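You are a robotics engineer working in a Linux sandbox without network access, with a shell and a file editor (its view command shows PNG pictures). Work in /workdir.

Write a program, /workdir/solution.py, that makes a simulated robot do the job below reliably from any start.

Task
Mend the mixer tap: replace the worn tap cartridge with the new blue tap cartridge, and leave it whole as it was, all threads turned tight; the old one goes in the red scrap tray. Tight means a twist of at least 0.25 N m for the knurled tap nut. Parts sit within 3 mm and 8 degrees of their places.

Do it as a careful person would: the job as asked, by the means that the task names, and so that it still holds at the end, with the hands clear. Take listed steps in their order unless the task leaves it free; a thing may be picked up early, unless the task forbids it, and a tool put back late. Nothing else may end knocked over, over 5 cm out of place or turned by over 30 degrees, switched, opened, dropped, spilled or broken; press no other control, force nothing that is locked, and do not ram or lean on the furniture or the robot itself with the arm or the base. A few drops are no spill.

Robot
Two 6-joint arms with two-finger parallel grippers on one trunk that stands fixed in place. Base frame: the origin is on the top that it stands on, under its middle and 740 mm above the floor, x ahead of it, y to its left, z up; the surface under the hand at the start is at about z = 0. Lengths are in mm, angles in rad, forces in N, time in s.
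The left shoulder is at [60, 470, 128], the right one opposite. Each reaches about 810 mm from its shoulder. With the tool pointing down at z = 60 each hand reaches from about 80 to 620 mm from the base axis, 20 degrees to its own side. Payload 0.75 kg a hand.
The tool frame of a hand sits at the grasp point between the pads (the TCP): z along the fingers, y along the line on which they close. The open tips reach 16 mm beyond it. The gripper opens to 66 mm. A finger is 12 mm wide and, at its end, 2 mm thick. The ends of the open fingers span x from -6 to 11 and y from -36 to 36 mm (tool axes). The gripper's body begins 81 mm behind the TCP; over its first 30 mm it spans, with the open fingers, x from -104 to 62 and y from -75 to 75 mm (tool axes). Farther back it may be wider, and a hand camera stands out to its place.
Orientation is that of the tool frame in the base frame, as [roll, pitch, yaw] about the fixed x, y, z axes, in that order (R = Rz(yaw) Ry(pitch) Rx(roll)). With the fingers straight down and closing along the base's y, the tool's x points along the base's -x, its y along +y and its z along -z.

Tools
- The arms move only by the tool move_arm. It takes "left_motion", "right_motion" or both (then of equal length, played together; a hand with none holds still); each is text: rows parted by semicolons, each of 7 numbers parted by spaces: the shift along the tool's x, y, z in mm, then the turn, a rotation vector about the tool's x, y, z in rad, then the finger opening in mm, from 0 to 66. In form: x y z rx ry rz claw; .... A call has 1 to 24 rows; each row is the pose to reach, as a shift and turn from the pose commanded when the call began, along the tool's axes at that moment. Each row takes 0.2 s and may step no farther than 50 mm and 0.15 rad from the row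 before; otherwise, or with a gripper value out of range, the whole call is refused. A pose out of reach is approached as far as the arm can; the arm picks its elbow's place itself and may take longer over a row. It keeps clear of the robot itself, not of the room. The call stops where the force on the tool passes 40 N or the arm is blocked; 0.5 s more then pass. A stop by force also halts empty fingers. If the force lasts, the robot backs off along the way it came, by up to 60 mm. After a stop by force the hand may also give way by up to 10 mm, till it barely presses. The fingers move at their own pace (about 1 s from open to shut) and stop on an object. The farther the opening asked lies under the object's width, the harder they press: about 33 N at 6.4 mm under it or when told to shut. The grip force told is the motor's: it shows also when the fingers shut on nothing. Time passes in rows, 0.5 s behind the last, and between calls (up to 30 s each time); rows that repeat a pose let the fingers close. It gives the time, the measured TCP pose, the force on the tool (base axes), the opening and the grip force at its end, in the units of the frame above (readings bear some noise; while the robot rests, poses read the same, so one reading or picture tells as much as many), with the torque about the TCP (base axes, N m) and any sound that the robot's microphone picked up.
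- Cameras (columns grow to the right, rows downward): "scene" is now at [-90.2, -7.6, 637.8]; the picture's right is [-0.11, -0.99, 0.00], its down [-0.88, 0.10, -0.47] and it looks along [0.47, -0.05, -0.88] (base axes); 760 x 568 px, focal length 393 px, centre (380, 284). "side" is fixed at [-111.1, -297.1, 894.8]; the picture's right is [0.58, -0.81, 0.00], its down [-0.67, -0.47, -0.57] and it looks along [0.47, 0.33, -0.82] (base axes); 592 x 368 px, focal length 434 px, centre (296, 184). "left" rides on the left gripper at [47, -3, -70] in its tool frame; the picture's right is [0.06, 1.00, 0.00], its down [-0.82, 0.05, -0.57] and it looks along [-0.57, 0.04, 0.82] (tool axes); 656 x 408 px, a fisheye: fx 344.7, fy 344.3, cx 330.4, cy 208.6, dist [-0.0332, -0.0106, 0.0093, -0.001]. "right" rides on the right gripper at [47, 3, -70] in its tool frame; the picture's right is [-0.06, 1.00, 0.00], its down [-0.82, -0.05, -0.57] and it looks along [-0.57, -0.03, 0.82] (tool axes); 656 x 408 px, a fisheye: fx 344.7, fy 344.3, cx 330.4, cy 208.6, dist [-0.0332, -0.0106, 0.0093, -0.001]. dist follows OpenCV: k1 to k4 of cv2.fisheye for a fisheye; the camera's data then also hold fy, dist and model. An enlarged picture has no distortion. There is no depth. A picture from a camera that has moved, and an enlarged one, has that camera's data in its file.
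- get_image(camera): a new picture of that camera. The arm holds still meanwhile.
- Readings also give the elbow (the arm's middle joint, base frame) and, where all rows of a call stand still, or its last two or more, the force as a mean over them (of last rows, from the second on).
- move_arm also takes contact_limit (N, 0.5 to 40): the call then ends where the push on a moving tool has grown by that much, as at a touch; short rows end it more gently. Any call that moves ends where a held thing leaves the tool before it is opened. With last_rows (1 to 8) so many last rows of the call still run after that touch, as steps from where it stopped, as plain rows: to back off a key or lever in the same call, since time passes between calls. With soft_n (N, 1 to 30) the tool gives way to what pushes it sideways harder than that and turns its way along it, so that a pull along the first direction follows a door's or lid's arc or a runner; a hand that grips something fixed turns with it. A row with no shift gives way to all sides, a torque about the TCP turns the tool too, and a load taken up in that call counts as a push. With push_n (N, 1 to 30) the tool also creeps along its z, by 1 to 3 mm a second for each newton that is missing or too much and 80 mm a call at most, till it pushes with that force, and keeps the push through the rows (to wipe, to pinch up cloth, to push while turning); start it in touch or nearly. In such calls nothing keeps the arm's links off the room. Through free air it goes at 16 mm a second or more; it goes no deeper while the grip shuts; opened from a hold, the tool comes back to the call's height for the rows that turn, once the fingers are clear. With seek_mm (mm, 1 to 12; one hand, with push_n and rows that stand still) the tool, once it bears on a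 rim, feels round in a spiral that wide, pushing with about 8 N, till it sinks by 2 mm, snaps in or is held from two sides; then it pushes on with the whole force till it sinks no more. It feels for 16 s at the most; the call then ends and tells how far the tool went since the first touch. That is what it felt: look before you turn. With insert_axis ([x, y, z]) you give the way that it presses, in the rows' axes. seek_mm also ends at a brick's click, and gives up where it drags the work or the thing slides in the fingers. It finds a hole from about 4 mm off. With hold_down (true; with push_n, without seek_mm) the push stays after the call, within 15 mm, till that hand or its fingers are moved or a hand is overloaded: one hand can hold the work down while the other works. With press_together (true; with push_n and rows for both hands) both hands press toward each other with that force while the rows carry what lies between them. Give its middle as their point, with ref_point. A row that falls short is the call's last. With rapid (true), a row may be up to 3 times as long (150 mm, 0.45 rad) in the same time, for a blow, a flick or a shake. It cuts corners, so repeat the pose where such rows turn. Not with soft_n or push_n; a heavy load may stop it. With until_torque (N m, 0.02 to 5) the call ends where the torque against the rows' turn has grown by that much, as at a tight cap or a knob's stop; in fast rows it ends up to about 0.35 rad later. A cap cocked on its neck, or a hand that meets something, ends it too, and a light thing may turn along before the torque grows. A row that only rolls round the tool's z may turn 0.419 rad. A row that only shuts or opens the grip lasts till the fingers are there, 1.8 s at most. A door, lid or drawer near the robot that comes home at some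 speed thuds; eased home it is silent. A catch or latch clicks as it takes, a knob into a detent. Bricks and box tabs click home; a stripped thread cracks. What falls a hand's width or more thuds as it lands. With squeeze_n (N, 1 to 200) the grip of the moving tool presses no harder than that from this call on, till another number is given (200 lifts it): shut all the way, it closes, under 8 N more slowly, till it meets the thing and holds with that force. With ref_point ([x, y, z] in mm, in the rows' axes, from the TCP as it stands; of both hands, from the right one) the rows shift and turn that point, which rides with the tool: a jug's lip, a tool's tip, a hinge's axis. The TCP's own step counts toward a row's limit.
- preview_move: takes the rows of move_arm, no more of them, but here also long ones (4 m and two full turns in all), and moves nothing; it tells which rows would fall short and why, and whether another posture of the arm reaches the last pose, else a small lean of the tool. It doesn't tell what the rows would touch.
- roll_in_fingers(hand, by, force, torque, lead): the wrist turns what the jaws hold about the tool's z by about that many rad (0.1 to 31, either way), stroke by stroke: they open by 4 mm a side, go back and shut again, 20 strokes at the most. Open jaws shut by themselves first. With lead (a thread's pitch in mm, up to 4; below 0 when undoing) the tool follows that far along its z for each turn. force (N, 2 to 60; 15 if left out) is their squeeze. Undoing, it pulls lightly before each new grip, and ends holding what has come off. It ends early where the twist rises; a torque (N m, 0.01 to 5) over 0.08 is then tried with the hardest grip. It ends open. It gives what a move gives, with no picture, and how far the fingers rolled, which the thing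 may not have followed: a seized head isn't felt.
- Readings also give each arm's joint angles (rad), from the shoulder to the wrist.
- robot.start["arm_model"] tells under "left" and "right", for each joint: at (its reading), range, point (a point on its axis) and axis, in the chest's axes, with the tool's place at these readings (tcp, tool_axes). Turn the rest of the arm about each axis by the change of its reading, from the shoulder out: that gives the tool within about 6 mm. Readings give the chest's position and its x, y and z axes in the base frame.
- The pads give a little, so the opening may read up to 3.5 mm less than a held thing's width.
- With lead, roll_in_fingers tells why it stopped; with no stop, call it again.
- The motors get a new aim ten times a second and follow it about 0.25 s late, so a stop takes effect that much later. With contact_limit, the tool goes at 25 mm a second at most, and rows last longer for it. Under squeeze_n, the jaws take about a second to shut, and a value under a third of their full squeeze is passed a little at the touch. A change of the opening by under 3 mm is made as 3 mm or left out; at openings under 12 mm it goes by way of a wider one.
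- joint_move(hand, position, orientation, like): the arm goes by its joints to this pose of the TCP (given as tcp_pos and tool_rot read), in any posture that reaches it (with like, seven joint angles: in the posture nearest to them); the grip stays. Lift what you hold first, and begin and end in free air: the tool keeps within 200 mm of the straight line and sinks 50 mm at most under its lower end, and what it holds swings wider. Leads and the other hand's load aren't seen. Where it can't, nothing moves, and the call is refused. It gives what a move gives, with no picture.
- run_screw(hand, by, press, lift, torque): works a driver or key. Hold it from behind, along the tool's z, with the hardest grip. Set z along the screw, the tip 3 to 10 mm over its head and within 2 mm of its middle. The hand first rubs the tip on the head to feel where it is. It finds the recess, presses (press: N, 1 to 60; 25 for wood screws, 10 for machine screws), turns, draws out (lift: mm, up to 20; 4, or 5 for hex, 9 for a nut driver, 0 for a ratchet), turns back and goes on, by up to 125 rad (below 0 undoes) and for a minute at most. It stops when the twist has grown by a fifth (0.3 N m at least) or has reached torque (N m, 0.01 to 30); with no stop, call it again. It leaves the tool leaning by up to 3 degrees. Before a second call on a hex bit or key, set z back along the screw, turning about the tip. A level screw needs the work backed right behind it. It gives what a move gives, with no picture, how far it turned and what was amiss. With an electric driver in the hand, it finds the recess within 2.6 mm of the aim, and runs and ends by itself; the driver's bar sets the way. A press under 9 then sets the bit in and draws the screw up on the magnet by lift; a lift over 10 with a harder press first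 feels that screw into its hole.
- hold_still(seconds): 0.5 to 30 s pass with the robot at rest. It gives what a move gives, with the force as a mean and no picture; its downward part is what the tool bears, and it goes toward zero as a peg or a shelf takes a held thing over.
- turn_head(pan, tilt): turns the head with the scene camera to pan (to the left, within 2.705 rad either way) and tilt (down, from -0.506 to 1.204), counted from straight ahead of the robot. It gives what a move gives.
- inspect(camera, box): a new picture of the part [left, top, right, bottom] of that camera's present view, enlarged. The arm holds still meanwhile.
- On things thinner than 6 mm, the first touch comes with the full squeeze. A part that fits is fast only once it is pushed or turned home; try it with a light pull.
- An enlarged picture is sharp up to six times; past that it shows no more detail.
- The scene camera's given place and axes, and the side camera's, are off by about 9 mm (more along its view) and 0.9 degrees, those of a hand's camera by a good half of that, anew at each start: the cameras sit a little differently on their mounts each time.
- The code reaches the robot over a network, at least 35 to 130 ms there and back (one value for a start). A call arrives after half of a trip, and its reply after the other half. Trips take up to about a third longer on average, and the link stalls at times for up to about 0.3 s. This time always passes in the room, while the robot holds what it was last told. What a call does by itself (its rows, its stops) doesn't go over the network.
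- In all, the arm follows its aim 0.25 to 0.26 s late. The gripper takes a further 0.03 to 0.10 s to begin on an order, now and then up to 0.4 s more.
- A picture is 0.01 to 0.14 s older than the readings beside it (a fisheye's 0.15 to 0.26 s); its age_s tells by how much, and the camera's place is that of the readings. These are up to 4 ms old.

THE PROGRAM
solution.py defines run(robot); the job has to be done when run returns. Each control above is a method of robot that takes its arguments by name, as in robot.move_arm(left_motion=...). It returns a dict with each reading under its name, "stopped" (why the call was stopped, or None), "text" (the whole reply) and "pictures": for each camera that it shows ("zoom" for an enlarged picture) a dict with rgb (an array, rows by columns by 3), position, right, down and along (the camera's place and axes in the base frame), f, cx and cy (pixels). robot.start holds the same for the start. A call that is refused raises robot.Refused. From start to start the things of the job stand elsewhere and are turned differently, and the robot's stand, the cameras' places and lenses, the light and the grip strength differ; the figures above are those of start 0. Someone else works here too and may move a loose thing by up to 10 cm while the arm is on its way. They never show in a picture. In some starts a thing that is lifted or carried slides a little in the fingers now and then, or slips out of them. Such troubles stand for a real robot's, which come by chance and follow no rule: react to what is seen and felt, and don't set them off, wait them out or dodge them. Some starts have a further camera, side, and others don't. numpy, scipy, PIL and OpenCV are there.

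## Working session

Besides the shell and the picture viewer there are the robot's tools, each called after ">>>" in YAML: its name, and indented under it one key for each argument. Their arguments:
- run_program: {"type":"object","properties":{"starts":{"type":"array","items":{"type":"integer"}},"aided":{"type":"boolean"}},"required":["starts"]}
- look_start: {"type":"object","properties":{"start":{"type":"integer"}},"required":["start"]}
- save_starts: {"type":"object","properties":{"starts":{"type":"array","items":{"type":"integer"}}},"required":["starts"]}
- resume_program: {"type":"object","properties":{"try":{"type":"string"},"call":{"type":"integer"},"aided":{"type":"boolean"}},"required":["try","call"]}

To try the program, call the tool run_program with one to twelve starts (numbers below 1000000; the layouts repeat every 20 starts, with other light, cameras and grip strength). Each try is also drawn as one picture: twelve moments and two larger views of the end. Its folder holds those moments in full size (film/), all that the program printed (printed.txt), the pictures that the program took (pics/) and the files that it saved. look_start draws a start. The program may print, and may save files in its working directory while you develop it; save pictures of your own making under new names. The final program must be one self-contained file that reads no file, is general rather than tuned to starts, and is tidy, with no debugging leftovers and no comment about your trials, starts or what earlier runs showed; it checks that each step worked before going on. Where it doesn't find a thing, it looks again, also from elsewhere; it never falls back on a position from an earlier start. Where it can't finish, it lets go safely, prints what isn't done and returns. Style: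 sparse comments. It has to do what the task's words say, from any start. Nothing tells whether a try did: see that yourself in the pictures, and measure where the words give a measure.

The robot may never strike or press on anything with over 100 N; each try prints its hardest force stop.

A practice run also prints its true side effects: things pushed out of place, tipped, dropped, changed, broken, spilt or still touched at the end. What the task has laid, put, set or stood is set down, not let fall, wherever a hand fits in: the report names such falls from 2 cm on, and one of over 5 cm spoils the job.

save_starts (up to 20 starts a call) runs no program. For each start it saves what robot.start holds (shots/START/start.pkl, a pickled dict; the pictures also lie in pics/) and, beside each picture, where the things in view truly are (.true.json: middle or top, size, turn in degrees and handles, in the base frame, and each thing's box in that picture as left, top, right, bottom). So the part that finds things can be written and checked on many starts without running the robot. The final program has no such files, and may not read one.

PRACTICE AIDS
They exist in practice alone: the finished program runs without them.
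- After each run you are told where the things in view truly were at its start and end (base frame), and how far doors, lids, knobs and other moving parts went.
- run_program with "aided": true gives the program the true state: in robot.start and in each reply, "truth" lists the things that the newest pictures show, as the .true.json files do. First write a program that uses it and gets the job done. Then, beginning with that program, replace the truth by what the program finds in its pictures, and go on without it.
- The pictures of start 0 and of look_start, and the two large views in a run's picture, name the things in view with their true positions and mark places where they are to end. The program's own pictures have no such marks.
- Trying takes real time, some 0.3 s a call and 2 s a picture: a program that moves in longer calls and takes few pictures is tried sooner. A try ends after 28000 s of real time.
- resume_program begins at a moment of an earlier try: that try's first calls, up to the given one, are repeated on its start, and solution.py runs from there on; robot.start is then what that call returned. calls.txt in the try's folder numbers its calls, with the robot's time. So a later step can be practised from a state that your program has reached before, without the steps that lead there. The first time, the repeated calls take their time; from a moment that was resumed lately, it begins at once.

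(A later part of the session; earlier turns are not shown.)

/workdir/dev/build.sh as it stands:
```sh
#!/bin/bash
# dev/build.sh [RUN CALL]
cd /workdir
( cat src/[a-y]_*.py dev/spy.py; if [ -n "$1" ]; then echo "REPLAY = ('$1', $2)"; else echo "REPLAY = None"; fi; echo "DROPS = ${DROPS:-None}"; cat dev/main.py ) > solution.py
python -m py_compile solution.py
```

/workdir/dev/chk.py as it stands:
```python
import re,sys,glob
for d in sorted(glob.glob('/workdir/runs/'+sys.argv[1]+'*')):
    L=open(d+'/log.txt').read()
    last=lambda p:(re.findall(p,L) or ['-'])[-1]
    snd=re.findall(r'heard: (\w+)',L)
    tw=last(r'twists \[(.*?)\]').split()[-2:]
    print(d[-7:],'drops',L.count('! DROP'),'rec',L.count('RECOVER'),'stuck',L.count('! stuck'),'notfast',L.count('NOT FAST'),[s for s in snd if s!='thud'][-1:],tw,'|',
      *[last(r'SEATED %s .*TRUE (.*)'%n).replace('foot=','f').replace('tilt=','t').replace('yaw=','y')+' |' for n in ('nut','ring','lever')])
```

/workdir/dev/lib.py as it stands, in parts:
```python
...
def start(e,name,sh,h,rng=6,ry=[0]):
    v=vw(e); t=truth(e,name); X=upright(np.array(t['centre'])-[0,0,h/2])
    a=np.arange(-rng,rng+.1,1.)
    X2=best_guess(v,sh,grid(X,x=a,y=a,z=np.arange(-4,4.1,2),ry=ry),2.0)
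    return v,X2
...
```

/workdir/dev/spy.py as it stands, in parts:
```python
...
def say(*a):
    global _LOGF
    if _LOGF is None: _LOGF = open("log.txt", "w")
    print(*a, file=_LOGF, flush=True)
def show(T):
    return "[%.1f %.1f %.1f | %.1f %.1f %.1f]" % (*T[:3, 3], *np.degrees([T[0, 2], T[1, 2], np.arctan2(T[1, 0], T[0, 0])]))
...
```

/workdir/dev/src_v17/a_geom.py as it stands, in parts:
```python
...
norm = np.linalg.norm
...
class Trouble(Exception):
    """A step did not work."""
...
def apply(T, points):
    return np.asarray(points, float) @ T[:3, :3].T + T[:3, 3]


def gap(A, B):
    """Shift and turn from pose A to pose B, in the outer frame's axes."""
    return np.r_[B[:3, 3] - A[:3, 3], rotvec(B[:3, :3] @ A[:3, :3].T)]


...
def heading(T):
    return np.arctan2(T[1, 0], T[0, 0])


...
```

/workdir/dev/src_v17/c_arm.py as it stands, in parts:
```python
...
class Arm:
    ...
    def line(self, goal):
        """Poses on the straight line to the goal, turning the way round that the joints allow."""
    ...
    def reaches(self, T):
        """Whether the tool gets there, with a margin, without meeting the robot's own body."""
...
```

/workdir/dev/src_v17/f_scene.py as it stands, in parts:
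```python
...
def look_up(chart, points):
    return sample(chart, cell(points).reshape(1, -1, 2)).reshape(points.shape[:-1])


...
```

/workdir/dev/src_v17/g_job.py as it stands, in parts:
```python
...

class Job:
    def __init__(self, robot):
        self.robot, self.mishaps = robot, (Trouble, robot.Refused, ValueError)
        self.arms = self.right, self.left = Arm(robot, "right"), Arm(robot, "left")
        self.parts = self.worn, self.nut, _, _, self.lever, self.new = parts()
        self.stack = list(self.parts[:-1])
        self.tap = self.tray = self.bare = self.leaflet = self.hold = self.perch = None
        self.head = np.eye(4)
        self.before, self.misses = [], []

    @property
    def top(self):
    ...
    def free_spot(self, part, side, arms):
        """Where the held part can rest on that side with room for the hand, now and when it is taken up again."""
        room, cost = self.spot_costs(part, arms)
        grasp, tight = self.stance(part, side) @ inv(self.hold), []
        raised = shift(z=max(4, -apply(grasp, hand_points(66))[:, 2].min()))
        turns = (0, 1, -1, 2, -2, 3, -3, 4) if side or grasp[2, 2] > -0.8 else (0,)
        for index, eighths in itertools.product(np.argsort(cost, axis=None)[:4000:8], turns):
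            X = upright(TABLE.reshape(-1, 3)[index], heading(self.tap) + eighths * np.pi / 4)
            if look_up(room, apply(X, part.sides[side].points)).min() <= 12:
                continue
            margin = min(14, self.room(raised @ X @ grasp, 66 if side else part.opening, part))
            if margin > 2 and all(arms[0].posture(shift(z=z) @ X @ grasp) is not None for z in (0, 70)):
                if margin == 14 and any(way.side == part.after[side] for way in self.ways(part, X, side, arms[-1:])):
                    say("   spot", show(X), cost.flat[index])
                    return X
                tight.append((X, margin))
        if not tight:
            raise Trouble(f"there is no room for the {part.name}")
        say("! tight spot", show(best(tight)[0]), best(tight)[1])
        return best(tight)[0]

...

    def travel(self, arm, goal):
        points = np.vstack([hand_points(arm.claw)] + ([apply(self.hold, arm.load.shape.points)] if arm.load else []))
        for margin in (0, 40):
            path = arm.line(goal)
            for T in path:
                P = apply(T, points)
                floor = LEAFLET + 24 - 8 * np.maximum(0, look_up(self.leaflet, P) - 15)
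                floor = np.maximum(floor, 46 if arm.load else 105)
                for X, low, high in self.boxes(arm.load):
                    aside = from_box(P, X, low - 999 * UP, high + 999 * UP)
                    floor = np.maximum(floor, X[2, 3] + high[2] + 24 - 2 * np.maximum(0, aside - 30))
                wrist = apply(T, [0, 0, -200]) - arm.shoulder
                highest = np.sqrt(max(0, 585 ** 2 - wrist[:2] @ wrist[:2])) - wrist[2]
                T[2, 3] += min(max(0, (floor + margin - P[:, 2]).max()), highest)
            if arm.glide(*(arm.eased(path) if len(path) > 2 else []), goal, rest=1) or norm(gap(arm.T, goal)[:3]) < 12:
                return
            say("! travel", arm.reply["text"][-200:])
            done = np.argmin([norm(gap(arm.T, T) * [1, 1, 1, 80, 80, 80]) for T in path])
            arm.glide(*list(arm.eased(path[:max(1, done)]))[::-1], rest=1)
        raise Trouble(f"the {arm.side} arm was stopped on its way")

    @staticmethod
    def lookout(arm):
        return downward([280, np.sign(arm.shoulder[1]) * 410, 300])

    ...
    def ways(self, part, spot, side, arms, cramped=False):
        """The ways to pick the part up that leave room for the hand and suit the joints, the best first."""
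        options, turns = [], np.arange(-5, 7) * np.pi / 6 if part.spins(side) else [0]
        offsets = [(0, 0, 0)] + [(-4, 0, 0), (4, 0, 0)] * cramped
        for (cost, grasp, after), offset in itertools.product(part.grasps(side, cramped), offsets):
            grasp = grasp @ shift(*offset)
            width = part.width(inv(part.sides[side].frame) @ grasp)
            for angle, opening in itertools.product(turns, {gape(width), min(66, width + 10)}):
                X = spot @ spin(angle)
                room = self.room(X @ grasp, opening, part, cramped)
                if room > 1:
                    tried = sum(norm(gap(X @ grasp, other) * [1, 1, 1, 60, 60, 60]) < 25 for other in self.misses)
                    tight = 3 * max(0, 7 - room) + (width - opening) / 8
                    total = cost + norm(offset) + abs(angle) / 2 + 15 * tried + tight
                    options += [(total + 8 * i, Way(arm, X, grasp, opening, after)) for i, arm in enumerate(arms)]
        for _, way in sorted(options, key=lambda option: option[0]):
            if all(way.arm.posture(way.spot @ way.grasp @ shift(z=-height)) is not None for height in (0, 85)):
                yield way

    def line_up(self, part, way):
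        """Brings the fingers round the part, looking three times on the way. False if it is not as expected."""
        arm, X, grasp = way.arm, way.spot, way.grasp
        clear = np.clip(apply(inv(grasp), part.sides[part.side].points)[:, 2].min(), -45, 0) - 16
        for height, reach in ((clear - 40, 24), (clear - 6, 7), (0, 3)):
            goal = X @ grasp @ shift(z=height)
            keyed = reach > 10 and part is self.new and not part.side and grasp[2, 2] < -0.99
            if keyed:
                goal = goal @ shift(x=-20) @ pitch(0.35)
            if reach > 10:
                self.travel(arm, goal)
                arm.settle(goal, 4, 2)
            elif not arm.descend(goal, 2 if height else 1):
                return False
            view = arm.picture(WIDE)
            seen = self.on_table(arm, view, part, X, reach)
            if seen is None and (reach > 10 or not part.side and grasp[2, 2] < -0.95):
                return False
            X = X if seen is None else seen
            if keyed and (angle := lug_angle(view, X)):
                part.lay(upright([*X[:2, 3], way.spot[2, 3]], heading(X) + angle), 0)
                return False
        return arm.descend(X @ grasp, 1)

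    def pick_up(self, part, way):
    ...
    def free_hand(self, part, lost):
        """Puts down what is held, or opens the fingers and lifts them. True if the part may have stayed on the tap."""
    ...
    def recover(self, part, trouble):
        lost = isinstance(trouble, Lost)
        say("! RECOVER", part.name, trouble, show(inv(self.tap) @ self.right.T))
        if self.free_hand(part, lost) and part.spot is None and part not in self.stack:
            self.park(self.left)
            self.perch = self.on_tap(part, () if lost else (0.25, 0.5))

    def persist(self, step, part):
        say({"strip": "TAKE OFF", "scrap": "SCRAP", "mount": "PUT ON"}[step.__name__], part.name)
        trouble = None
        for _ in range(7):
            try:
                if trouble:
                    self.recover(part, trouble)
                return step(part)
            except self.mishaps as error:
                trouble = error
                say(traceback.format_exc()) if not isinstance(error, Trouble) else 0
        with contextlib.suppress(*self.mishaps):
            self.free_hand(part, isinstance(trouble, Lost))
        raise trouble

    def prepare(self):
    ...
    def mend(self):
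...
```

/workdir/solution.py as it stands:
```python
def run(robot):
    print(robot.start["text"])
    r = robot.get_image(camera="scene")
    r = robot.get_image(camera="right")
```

View /tmp/a.png

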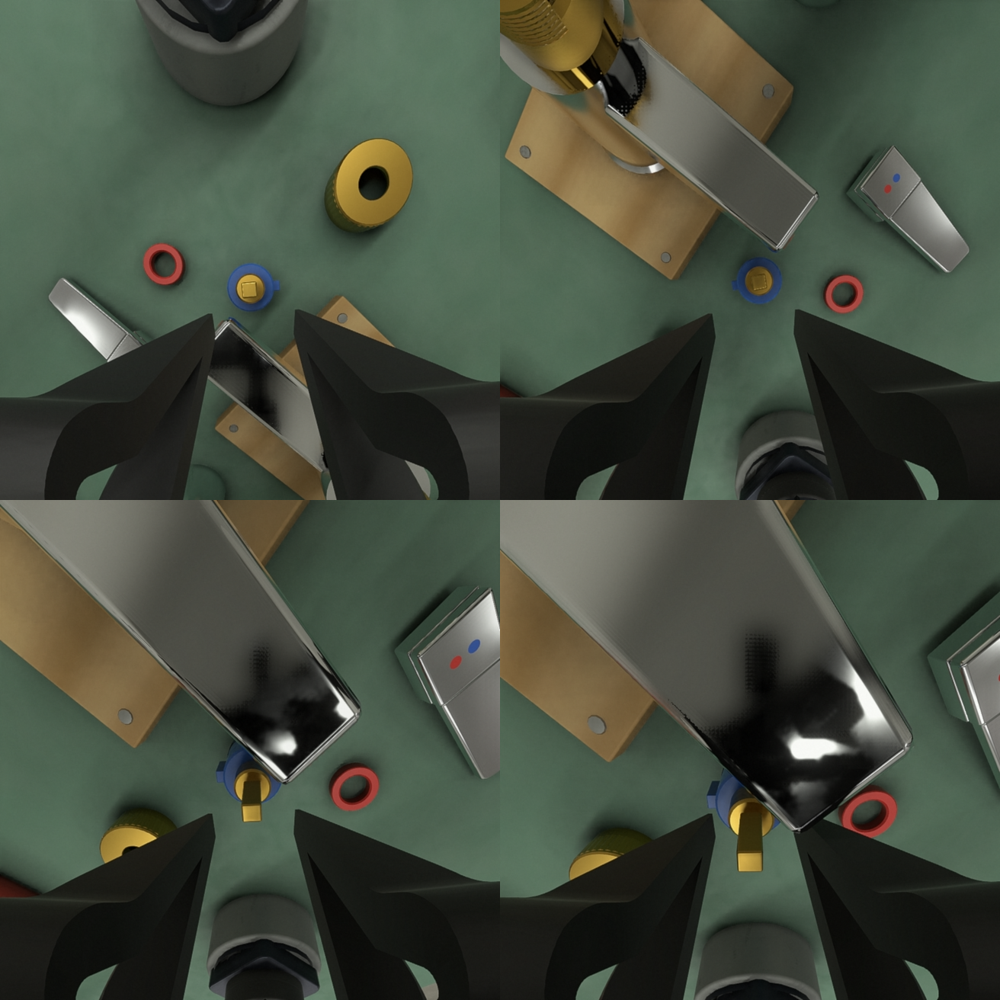

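```bash
cd /workdir && python - <<'EOF'
import re
p='src/g_job.py'
s=open(p).read()
def rep(a,b):
    global s
    assert s.count(a)==1,(s.count(a),a)
    s=s.replace(a,b)
rep("self.before, self.misses = [], []","self.before, self.misses, self.barred = [], [], []")
rep("""            if look_up(room, apply(X, part.sides[side].points)).min() <= 12:
                continue
""","""            if look_up(room, apply(X, part.sides[side].points)).min() <= 12 or alike(X @ grasp, self.barred, 60):
                continue
""")
rep("""                if margin == 14 and any(way.side == part.after[side] for way in self.ways(part, X, side, arms[-1:])):
                    say("   spot", show(X), cost.flat[index])
                    return X
                tight.append((X, margin))
""","""                if margin < 14 or all(way.side != part.after[side] for way in self.ways(part, X, side, arms[-1:])):
                    tight.append((X, margin))
                elif arms[0].reaches(X @ grasp):
                    say("   spot", show(X), cost.flat[index])
                    return X
                else:
                    say("! barred", show(X))
                    self.barred.append(X @ grasp)
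""")
rep("""    def travel(self, arm, goal):
""","""    def travel(self, arm, goal):
        \"\"\"Over whatever is in the way; if stopped, back again and then higher and wider of the robot's own body.\"\"\"
""")
rep("""        for margin in (0, 40):
            path = arm.line(goal)
            for T in path:
                P = apply(T, points)
""","""        for margin, detour in ((0, 0), (40, 0.35)):
            path = arm.line(goal)
            for T, phase in zip(path, np.linspace(0, np.pi, len(path))):
                T[:3, 3] += detour * np.sin(phase) * gap(T, self.lookout(arm))[:3]
                P = apply(T, points)
""")
rep("""        raise Trouble(f"the {arm.side} arm was stopped on its way")
""","""        self.barred.append(goal)
        raise Trouble(f"the {arm.side} arm was stopped on its way")
""")
rep("""                    tried = sum(norm(gap(X @ grasp, other) * [1, 1, 1, 60, 60, 60]) < 25 for other in self.misses)
""","")
rep("total = cost + norm(offset) + abs(angle) / 2 + 15 * tried + tight","total = cost + norm(offset) + abs(angle) / 2 + 15 * alike(X @ grasp, self.misses, 25) + tight")
rep("if seen is None and (reach > 10 or not part.side and grasp[2, 2] < -0.95):","if seen is None and (reach > 10 or height and not part.side and grasp[2, 2] < -0.95):")
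rep("""heading(X) + angle), 0)
                return False
""","""heading(X) + angle), 0)
                self.misses.pop()
                return False
""")
rep("""        for _ in range(7):
            try:
                if trouble:
                    self.recover(part, trouble)
                return step(part)
""","""        for attempt in range(10):
            try:
                if trouble:
                    self.recover(part, trouble)
                if attempt > 6:
                    break
                return step(part)
""")
rep("""        with contextlib.suppress(*self.mishaps):
            self.free_hand(part, isinstance(trouble, Lost))
        raise trouble
""","""        raise trouble
""")
rep("""

class Job:
""","""

def alike(T, others, within):
    \"\"\"How many of the other poses are much the same as T.\"\"\"
    return sum(norm(gap(T, other) * [1, 1, 1, 60, 60, 60]) < within for other in others)


class Job:
""")
open(p,'w').write(s)
EOF
cat dev/main.py; cat src/a_geom.py | sed -n 1,100p
```

```text
def run(robot):
    replay = ()
    if REPLAY:
        import glob
        replay = records(glob.glob(f"/workdir/runs/{REPLAY[0]}*")[0] + "/record.pkl")[:REPLAY[1] + 1]
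    spy = Spy(robot, replay)
    try:
        spy.job = Job(spy)
        if DROPS and DROPS.get("spun"):
            job, fetch, seen = spy.job, spy.job.fetch, set()
            def forced(arm, part):
                if part.name in ("ring", "dome") and part.name not in seen and part.spot is not None:
                    seen.add(part.name)
                    n = (int(abs(sum(spy.start["right_tcp_pos"])) * 10) + len(part.name)) % 3
                    ways = job.ways
                    def once(p, spot, *a):
                        for w in ways(p, spot, *a):
                            if job.fetched or abs(wrap(heading(w.spot) - heading(spot))) > 0.3 + 0.52 * n:
                                job.fetched = True
                                yield w
                    job.ways, job.fetched = once, False
                    try: return fetch(arm, part)
                    finally: del job.ways
                return fetch(arm, part)
            job.fetch = forced
        if DROPS and DROPS.get("bank"):
            job2, ways2, done = spy.job, spy.job.ways, set()
            def banked(p, spot, side, arms, cramped=False):
                if side == 1 and p.shape is not LEVER and len(arms) == 2 and p.name not in done:
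                    if not cramped: return
                    for w in ways2(p, spot, side, arms, True):
                        if abs(w.grasp[2, 1]) > 0.2:
                            done.add(p.name); say("! BANKED", p.name, show(w.grasp)); yield w
                yield from ways2(p, spot, side, arms, cramped)
            job2.ways = banked
        spy.job.mend()
        print("calls", spy.n)
    except Exception:
        say(traceback.format_exc()); print(traceback.format_exc()[-600:])
"""Mend the mixer tap: strip it, swap the cartridge, build it up again."""
import collections
import contextlib
import copy
import itertools
import re

import cv2
import numpy as np
from scipy.optimize import least_squares
from scipy.spatial.transform import Rotation

inv = np.linalg.inv
norm = np.linalg.norm
DOWN = np.diag([-1.0, 1.0, -1.0])
UP = np.array([0.0, 0.0, 1.0])


class Trouble(Exception):
    """A step did not work."""


class Lost(Trouble):
    """The part is no longer in the fingers."""


# ---------------------------------------------------------------- geometry

def turn(vector):
    return Rotation.from_rotvec(vector).as_matrix()


def rotvec(R):
    return Rotation.from_matrix(R).as_rotvec()


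def pose(R=np.eye(3), p=(0, 0, 0)):
    T = np.eye(4)
    T[:3, :3], T[:3, 3] = R, p
    return T


def shift(x=0.0, y=0.0, z=0.0):
    return pose(p=(x, y, z))


def nudge(v):
    return pose(turn(v[3:6]), v[:3])


def upright(p, yaw=0.0):
    return pose(turn(yaw * UP), p)


def pitch(angle):
    return pose(turn([0, angle, 0]))


def bank(angle):
    return pose(turn([angle, 0, 0]))


def spin(angle):
    return pose(turn(angle * UP))


def downward(p, yaw=0.0):
    return pose(turn(yaw * UP) @ DOWN, p)


def apply(T, points):
    return np.asarray(points, float) @ T[:3, :3].T + T[:3, 3]


def gap(A, B):
    """Shift and turn from pose A to pose B, in the outer frame's axes."""
    return np.r_[B[:3, 3] - A[:3, 3], rotvec(B[:3, :3] @ A[:3, :3].T)]


def blend(A, B, t):
    d = gap(A, B) * t
    return pose(turn(d[3:]) @ A[:3, :3], A[:3, 3] + d[:3])


def heading(T):
    return np.arctan2(T[1, 0], T[0, 0])


def wrap(a):
    return (a + np.pi) % (2 * np.pi) - np.pi


def unit(v):
    return v / norm(v, axis=-1, keepdims=True)


def block(*ranges):
    return np.stack(np.meshgrid(*[np.linspace(*r) for r in ranges]), -1).reshape(-1, len(ranges))
```

```bash
cd /workdir && python - <<'EOF'
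p='dev/main.py'
s=open(p).read()
s=s.replace("""        spy.job.mend()
""","""        if DROPS and DROPS.get("body"):
            job3, ways3, done3 = spy.job, spy.job.ways, []
            def leaned(p, spot, side, arms, cramped=False):
                if p is job3.new and len(arms) == 2 and not done3:
                    n = int(abs(sum(spy.start["right_tcp_pos"])) * 10) % 4
                    good = list(itertools.islice((w for w in ways3(p, spot, side, arms, cramped) if w.grasp[2, 3] < 55 and w.arm is job3.right), 4))
                    for w in good[n % max(1, len(good)):] + good:
                        done3.append(1); say("! BODY", show(w.grasp)); yield w
                yield from ways3(p, spot, side, arms, cramped)
            job3.ways = leaned
        spy.job.mend()
""")
open(p,'w').write(s)
EOF
grep -n "DROPS" dev/spy.py; DROPS="dict(body=1)" dev/build.sh; grep -n "^DROPS" solution.py
```

```text
31:        if not DROPS or not a.load or len(kw) > 1: return kw
34:        rng = np.random.default_rng(int(abs(sum(s.start["right_tcp_pos"])) * 10) + 1000 * s.n + DROPS.get("seed", 0))
36:        if s.dropped.count(name) >= 1 or rng.random() > DROPS.get(name.split()[-1], DROPS["all"]): return kw
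38:        if DROPS.get("over"):
47:        if "cartridge" in name and DROPS.get("tip"): tip = rng.choice([-1, 1]) * DROPS["tip"] * clear
1737:DROPS = dict(body=1)
```

```bash
cd /workdir && DROPS="dict(body=1,all=-1)" dev/build.sh; grep -n "^DROPS" solution.py
```

```text
1737:DROPS = dict(body=1,all=-1)
```

>>> run_program:
  starts: [365,385,405,425,445,465]
  aided: true

```text
start 365: the program ran to its end; ended at 666 s after 548 calls; force stops 0; side effects: none; picture: runs/067_start365/film.png
truly, at the start (base frame, mm): blue tap cartridge middle [127.0, -115.0, 40.0], turned 137.0 degrees; chrome dome middle [250.0, -150.0, 131.0], turned -90.0 degrees; mixer lever middle [215.0, -150.0, 178.0], turned -90.0 degrees; red scrap tray top [220.0, 180.0, 4.0], turned -90.0 degrees; mixer tap leaflet middle [474.0, -280.0, 133.0], turned -100.0 degrees; red scrap tray middle [220.0, 180.0, 13.0], turned -90.0 degrees
truly, at the end (base frame, mm): blue tap cartridge middle [248.0, -150.0, 140.0], turned -89.0 degrees; chrome dome middle [250.0, -150.0, 131.0], turned -89.0 degrees; mixer lever middle [215.0, -150.0, 178.0], turned -90.0 degrees; worn tap cartridge middle [213.0, 196.0, 44.0], turned -90.0 degrees; red scrap tray top [220.0, 180.0, 4.0], turned -90.0 degrees; mixer tap leaflet middle [474.0, -280.0, 133.0], turned -100.0 degrees; red scrap tray middle [220.0, 180.0, 13.0], turned -90.0 degrees
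The tap is mended and the worn cartridge is in the tray.
calls 548

start 385: the program ran to its end; ended at 583 s after 516 calls; force stops 0; side effects: none; picture: runs/067_start385/film.png
truly, at the start (base frame, mm): blue tap cartridge middle [127.0, -115.0, 40.0], turned 137.0 degrees; chrome dome middle [250.0, -150.0, 131.0], turned -90.0 degrees; mixer lever middle [216.0, -150.0, 178.0], turned -90.0 degrees; red scrap tray top [220.0, 180.0, 4.0], turned -90.0 degrees; mixer tap leaflet middle [474.0, -280.0, 133.0], turned -100.0 degrees; red scrap tray middle [220.0, 180.0, 13.0], turned -90.0 degrees
truly, at the end (base frame, mm): blue tap cartridge middle [248.0, -150.0, 140.0], turned -90.0 degrees; chrome dome middle [251.0, -149.0, 131.0], turned -89.0 degrees; mixer lever middle [216.0, -150.0, 178.0], turned -90.0 degrees; worn tap cartridge middle [208.0, 192.0, 44.0], turned -90.0 degrees; red scrap tray top [220.0, 180.0, 4.0], turned -90.0 degrees; mixer tap leaflet middle [474.0, -280.0, 133.0], turned -100.0 degrees; red scrap tray middle [220.0, 180.0, 13.0], turned -90.0 degrees
The tap is mended and the worn cartridge is in the tray.
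calls 516

start 405: the program ran to its end; ended at 601 s after 511 calls; force stops 0; side effects: none; picture: runs/067_start405/film.png
truly, at the start (base frame, mm): blue tap cartridge middle [127.0, -115.0, 40.0], turned 137.0 degrees; chrome dome middle [250.0, -150.0, 131.0], turned -90.0 degrees; mixer lever middle [216.0, -150.0, 178.0], turned -90.0 degrees; red scrap tray top [220.0, 180.0, 4.0], turned -90.0 degrees; mixer tap leaflet middle [474.0, -280.0, 133.0], turned -100.0 degrees; red scrap tray middle [220.0, 180.0, 13.0], turned -90.0 degrees
truly, at the end (base frame, mm): blue tap cartridge middle [248.0, -150.0, 140.0], turned -89.0 degrees; chrome dome middle [251.0, -149.0, 131.0], turned -90.0 degrees; mixer lever middle [216.0, -150.0, 178.0], turned -90.0 degrees; worn tap cartridge middle [217.0, 197.0, 44.0], turned -90.0 degrees; red scrap tray top [220.0, 180.0, 4.0], turned -90.0 degrees; mixer tap leaflet middle [474.0, -280.0, 133.0], turned -100.0 degrees; red scrap tray middle [220.0, 180.0, 13.0], turned -90.0 degrees
The tap is mended and the worn cartridge is in the tray.
calls 511

start 425: the program ran to its end; ended at 687 s after 570 calls; force stops 0; side effects: none; picture: runs/067_start425/film.png
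truly, at the start (base frame, mm): blue tap cartridge middle [127.0, -115.0, 40.0], turned 137.0 degrees; chrome dome middle [250.0, -150.0, 131.0], turned -90.0 degrees; mixer lever middle [215.0, -150.0, 178.0], turned -90.0 degrees; red scrap tray top [220.0, 180.0, 4.0], turned -90.0 degrees; mixer tap leaflet middle [474.0, -280.0, 133.0], turned -100.0 degrees; red scrap tray middle [220.0, 180.0, 13.0], turned -90.0 degrees
truly, at the end (base frame, mm): blue tap cartridge middle [248.0, -150.0, 140.0], turned -89.0 degrees; chrome dome middle [250.0, -150.0, 131.0], turned -89.0 degrees; mixer lever middle [215.0, -150.0, 178.0], turned -90.0 degrees; worn tap cartridge middle [204.0, 193.0, 44.0], turned -90.0 degrees; red scrap tray top [220.0, 180.0, 4.0], turned -90.0 degrees; mixer tap leaflet middle [474.0, -280.0, 133.0], turned -100.0 degrees; red scrap tray middle [220.0, 180.0, 13.0], turned -90.0 degrees
The tap is mended and the worn cartridge is in the tray.
calls 570

start 445: the program ran to its end; ended at 609 s after 531 calls; force stops 0; side effects: none; picture: runs/067_start445/film.png
truly, at the start (base frame, mm): blue tap cartridge middle [127.0, -115.0, 40.0], turned 137.0 degrees; chrome dome middle [250.0, -150.0, 131.0], turned -90.0 degrees; mixer lever middle [216.0, -150.0, 178.0], turned -90.0 degrees; red scrap tray top [220.0, 180.0, 4.0], turned -90.0 degrees; mixer tap leaflet middle [474.0, -280.0, 133.0], turned -100.0 degrees; red scrap tray middle [220.0, 180.0, 13.0], turned -90.0 degrees
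truly, at the end (base frame, mm): blue tap cartridge middle [248.0, -150.0, 140.0], turned -89.0 degrees; chrome dome middle [250.0, -150.0, 131.0], turned -89.0 degrees; mixer lever middle [216.0, -150.0, 178.0], turned -90.0 degrees; worn tap cartridge middle [212.0, 194.0, 44.0], turned -90.0 degrees; red scrap tray top [220.0, 180.0, 4.0], turned -90.0 degrees; mixer tap leaflet middle [474.0, -280.0, 133.0], turned -100.0 degrees; red scrap tray middle [220.0, 180.0, 13.0], turned -90.0 degrees
The tap is mended and the worn cartridge is in the tray.
calls 531

start 465: the program ran to its end; ended at 568 s after 504 calls; force stops 0; side effects: none; picture: runs/067_start465/film.png
truly, at the start (base frame, mm): blue tap cartridge middle [127.0, -115.0, 40.0], turned 137.0 degrees; chrome dome middle [250.0, -150.0, 131.0], turned -90.0 degrees; mixer lever middle [216.0, -150.0, 178.0], turned -90.0 degrees; red scrap tray top [220.0, 180.0, 4.0], turned -90.0 degrees; mixer tap leaflet middle [474.0, -280.0, 133.0], turned -100.0 degrees
truly, at the end (base frame, mm): blue tap cartridge middle [249.0, -150.0, 140.0], turned -91.0 degrees; chrome dome middle [250.0, -150.0, 131.0], turned -89.0 degrees; mixer lever middle [216.0, -150.0, 178.0], turned -90.0 degrees; worn tap cartridge middle [211.0, 196.0, 44.0], turned -90.0 degrees; red scrap tray top [220.0, 180.0, 4.0], turned -90.0 degrees; mixer tap leaflet middle [474.0, -280.0, 133.0], turned -100.0 degrees; red scrap tray middle [220.0, 180.0, 13.0], turned -90.0 degrees
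The tap is mended and the worn cartridge is in the tray.
calls 504
```

```bash
cd /workdir && for s in 365 385 405 425 445 465; do echo == $s; grep -E '^!|preview [0-9]|   spot|   grasp|^PUT ON|^TAKE|^SCRAP' runs/067_start$s/log.txt | cut -c1-190 | sed -n '/PUT ON blue/,$p' | head -30; done; python dev/chk.py 067
```

```text
== 365
PUT ON blue cartridge
! BODY [1.2 1.2 41.5 | -21.2 -21.2 45.0]
   grasp right [-24.3 -24.3 -22.0 | 21.2 21.2 -135.0] 0 0 40.0
   grasp right [0.0 0.0 0.0 | 0.0 0.0 90.0] 0 0 30
   spot [292.0 -612.0 0.0 | 0.0 0.0 0.0] 278.737143285952
   grasp right [0.0 0.0 0.0 | 0.0 0.0 0.0] 0 0 30
PUT ON nut
   grasp right [0.0 0.0 0.0 | 0.0 0.0 0.0] 0 0 65.0
! stuck [1.6 2.8 12.3 | -0.5 -1.2 0.3]
PUT ON ring
   grasp right [0.0 0.0 0.0 | 0.0 0.0 0.0] 0 0 45.0
PUT ON dome
   grasp right [0.0 0.0 0.0 | 0.0 0.0 0.0] 0 0 66
PUT ON lever
   grasp right [0.0 0.0 0.0 | -0.0 0.0 0.0] 0 0 46.0
== 385
PUT ON blue cartridge
! BODY [5.4 -5.4 37.8 | -21.2 21.2 135.0]
   grasp right [-23.1 23.1 -23.1 | 21.2 -21.2 -45.0] 0 0 40.0
   spot [292.0 -604.0 0.0 | 0.0 0.0 0.5] 278.3924730603609
   grasp right [0.0 0.0 0.0 | 0.0 0.0 0.0] 0 0 30
   grasp right [0.0 0.0 0.0 | 0.0 0.0 0.0] 0 0 30
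PUT ON nut
   grasp right [0.0 0.0 0.0 | 0.0 0.0 0.0] 0 0 65.0
PUT ON ring
   grasp right [0.0 0.0 0.0 | 0.0 0.0 0.0] 0 0 45.0
PUT ON dome
   grasp right [0.0 0.0 0.0 | 0.0 0.0 0.0] 0 0 66
PUT ON lever
   grasp right [0.0 0.0 0.0 | -0.0 0.0 0.0] 0 0 46.0
! stuck [2.6 1.2 12.9 | -1.2 -2.2 0.1]
== 405
PUT ON blue cartridge
! BODY [6.1 -6.1 36.2 | -27.6 27.6 135.0]
   preview 15 right hand would fall short: row 14, 15 (row 14: joint 6 at its end (1 is at the shoulder); short by 10.0 mm and 1.815 rad; another posture of the arm reaches the last pose)
   preview 16 right hand would fall short: row 15 (row 15: the arm would meet the robot's body; short by 25.0 mm and 5.585 rad; another posture of the arm reaches the last pose)
   grasp right [-30.3 30.3 -15.5 | 27.6 -27.6 -45.0] 0 0 46.0
   spot [-16.0 -140.0 0.0 | 0.0 0.0 -90.0] 278.1871677207673
   grasp right [0.0 0.0 0.0 | 0.0 0.0 0.0] 0 0 30
PUT ON nut
   grasp right [0.0 0.0 0.0 | 0.0 0.0 0.0] 0 0 65.0
PUT ON ring
   grasp right [0.0 0.0 0.0 | 0.0 0.0 0.0] 0 0 45.0
PUT ON dome
   grasp right [0.0 0.0 0.0 | 0.0 0.0 0.0] 0 0 66
! stuck [1.0 1.0 42.0 | 0.7 -0.0 0.1]
PUT ON lever
   grasp right [0.0 0.0 0.0 | -0.0 0.0 0.0] 0 0 46.0
== 425
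PUT ON blue cartridge
! BODY [5.4 -5.4 37.8 | -21.2 21.2 135.0]
   grasp right [-23.1 23.1 -23.1 | 21.2 -21.2 -45.0] 0 0 46.0
   spot [-16.0 -156.0 0.0 | 0.0 0.0 0.5] 275.5008046427769
   grasp right [0.0 0.0 0.0 | 0.0 0.0 0.0] 0 0 30
   grasp right [0.0 0.0 0.0 | 0.0 0.0 0.0] 0 0 30
   grasp right [0.0 0.0 0.0 | 0.0 0.0 90.0] 0 0 30
   spot [136.0 -92.0 0.0 | 0.0 0.0 0.5] 223.28897693959254
   grasp right [0.0 0.0 0.0 | 0.0 0.0 0.0] 0 0 30
PUT ON nut
   grasp right [0.0 0.0 0.0 | 0.0 0.0 0.0] 0 0 65.0
PUT ON ring
   grasp right [0.0 0.0 0.0 | 0.0 0.0 0.0] 0 0 45.0
PUT ON dome
   grasp right [0.0 0.0 0.0 | 0.0 0.0 0.0] 0 0 66
PUT ON lever
   grasp right [0.0 0.0 0.0 | -0.0 0.0 0.0] 0 0 46.0
! stuck [2.1 2.9 12.1 | -1.8 -3.0 -0.2]
== 445
PUT ON blue cartridge
! BODY [6.1 6.1 36.2 | -27.6 -27.6 -135.0]
   preview 15 right hand would fall short: row 14, 15 (row 14: joint 6 at its end (1 is at the shoulder); short by 10.0 mm and 1.833 rad; another posture of the arm reaches the last pose)
   preview 16 right hand would fall short: row 15, 16 (row 15: joint 6 at its end (1 is at the shoulder); short by 10.0 mm and 1.99 rad; another posture of the arm reaches the last pose)
   grasp right [-30.3 -30.3 -15.5 | 27.6 27.6 45.0] 0 0 40.0
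   spot [8.0 -144.0 0.0 | 0.0 0.0 135.1] 260.2477479246278
   grasp right [0.0 0.0 0.0 | 0.0 0.0 90.0] 0 0 30
   grasp right [0.0 0.0 0.0 | 0.0 0.0 0.0] 0 0 30
PUT ON nut
   grasp right [0.0 0.0 0.0 | 0.0 0.0 0.0] 0 0 65.0
PUT ON ring
   grasp right [0.0 0.0 0.0 | 0.0 0.0 0.0] 0 0 45.0
PUT ON dome
   grasp right [0.0 0.0 0.0 | 0.0 0.0 0.0] 0 0 66
PUT ON lever
   grasp right [0.0 0.0 0.0 | -0.0 0.0 0.0] 0 0 46.0
! stuck [1.6 0.6 12.0 | -1.2 -1.8 0.3]
== 465
PUT ON blue cartridge
! BODY [5.4 -5.4 37.8 | -21.2 21.2 135.0]
   grasp right [-23.1 23.1 -23.1 | 21.2 -21.2 -45.0] 0 0 46.0
   spot [-8.0 -160.0 0.0 | 0.0 0.0 -0.1] 277.1836684490706
   grasp right [0.0 0.0 0.0 | 0.0 0.0 0.0] 0 0 30
   grasp right [0.0 0.0 0.0 | 0.0 0.0 0.0] 0 0 30
PUT ON nut
   grasp right [0.0 0.0 0.0 | 0.0 0.0 0.0] 0 0 65.0
PUT ON ring
   grasp right [0.0 0.0 0.0 | 0.0 0.0 0.0] 0 0 45.0
PUT ON dome
   grasp right [0.0 0.0 0.0 | 0.0 0.0 0.0] 0 0 66
PUT ON lever
   grasp right [0.0 0.0 0.0 | -0.0 0.0 0.0] 0 0 46.0
tart365 drops 0 rec 0 stuck 1 notfast 0 ['snap'] ['0.38', '0.49'] | c=0 0 130 f117 y-86 t0 | c=0 1 148 f144 y0 t0 | c=-35 0 178 f167 y0 t0 |
tart385 drops 0 rec 0 stuck 1 notfast 0 ['snap'] ['0.4', '0.49'] | c=0 0 130 f117 y-87 t0 | c=0 0 148 f144 y0 t0 | c=-34 0 178 f167 y0 t0 |
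tart405 drops 0 rec 0 stuck 1 notfast 0 ['snap'] ['0.43', '0.49'] | c=0 0 130 f117 y-78 t0 | c=0 0 148 f144 y0 t0 | c=-34 0 178 f167 y0 t0 |
tart425 drops 0 rec 0 stuck 1 notfast 0 ['snap'] ['0.22', '0.5'] | c=0 0 130 f117 y-105 t0 | c=0 0 148 f144 y0 t0 | c=-35 0 178 f167 y0 t0 |
tart445 drops 0 rec 0 stuck 1 notfast 0 ['snap'] ['0.42', '0.5'] | c=0 0 130 f117 y-106 t0 | c=0 0 148 f144 y0 t0 | c=-34 0 178 f167 y0 t0 |
tart465 drops 0 rec 0 stuck 0 notfast 0 ['snap'] ['0.37', '0.53'] | c=0 0 130 f117 y-83 t0 | c=0 1 148 f144 y1 t0 | c=-34 0 178 f167 y0 t0 |
```

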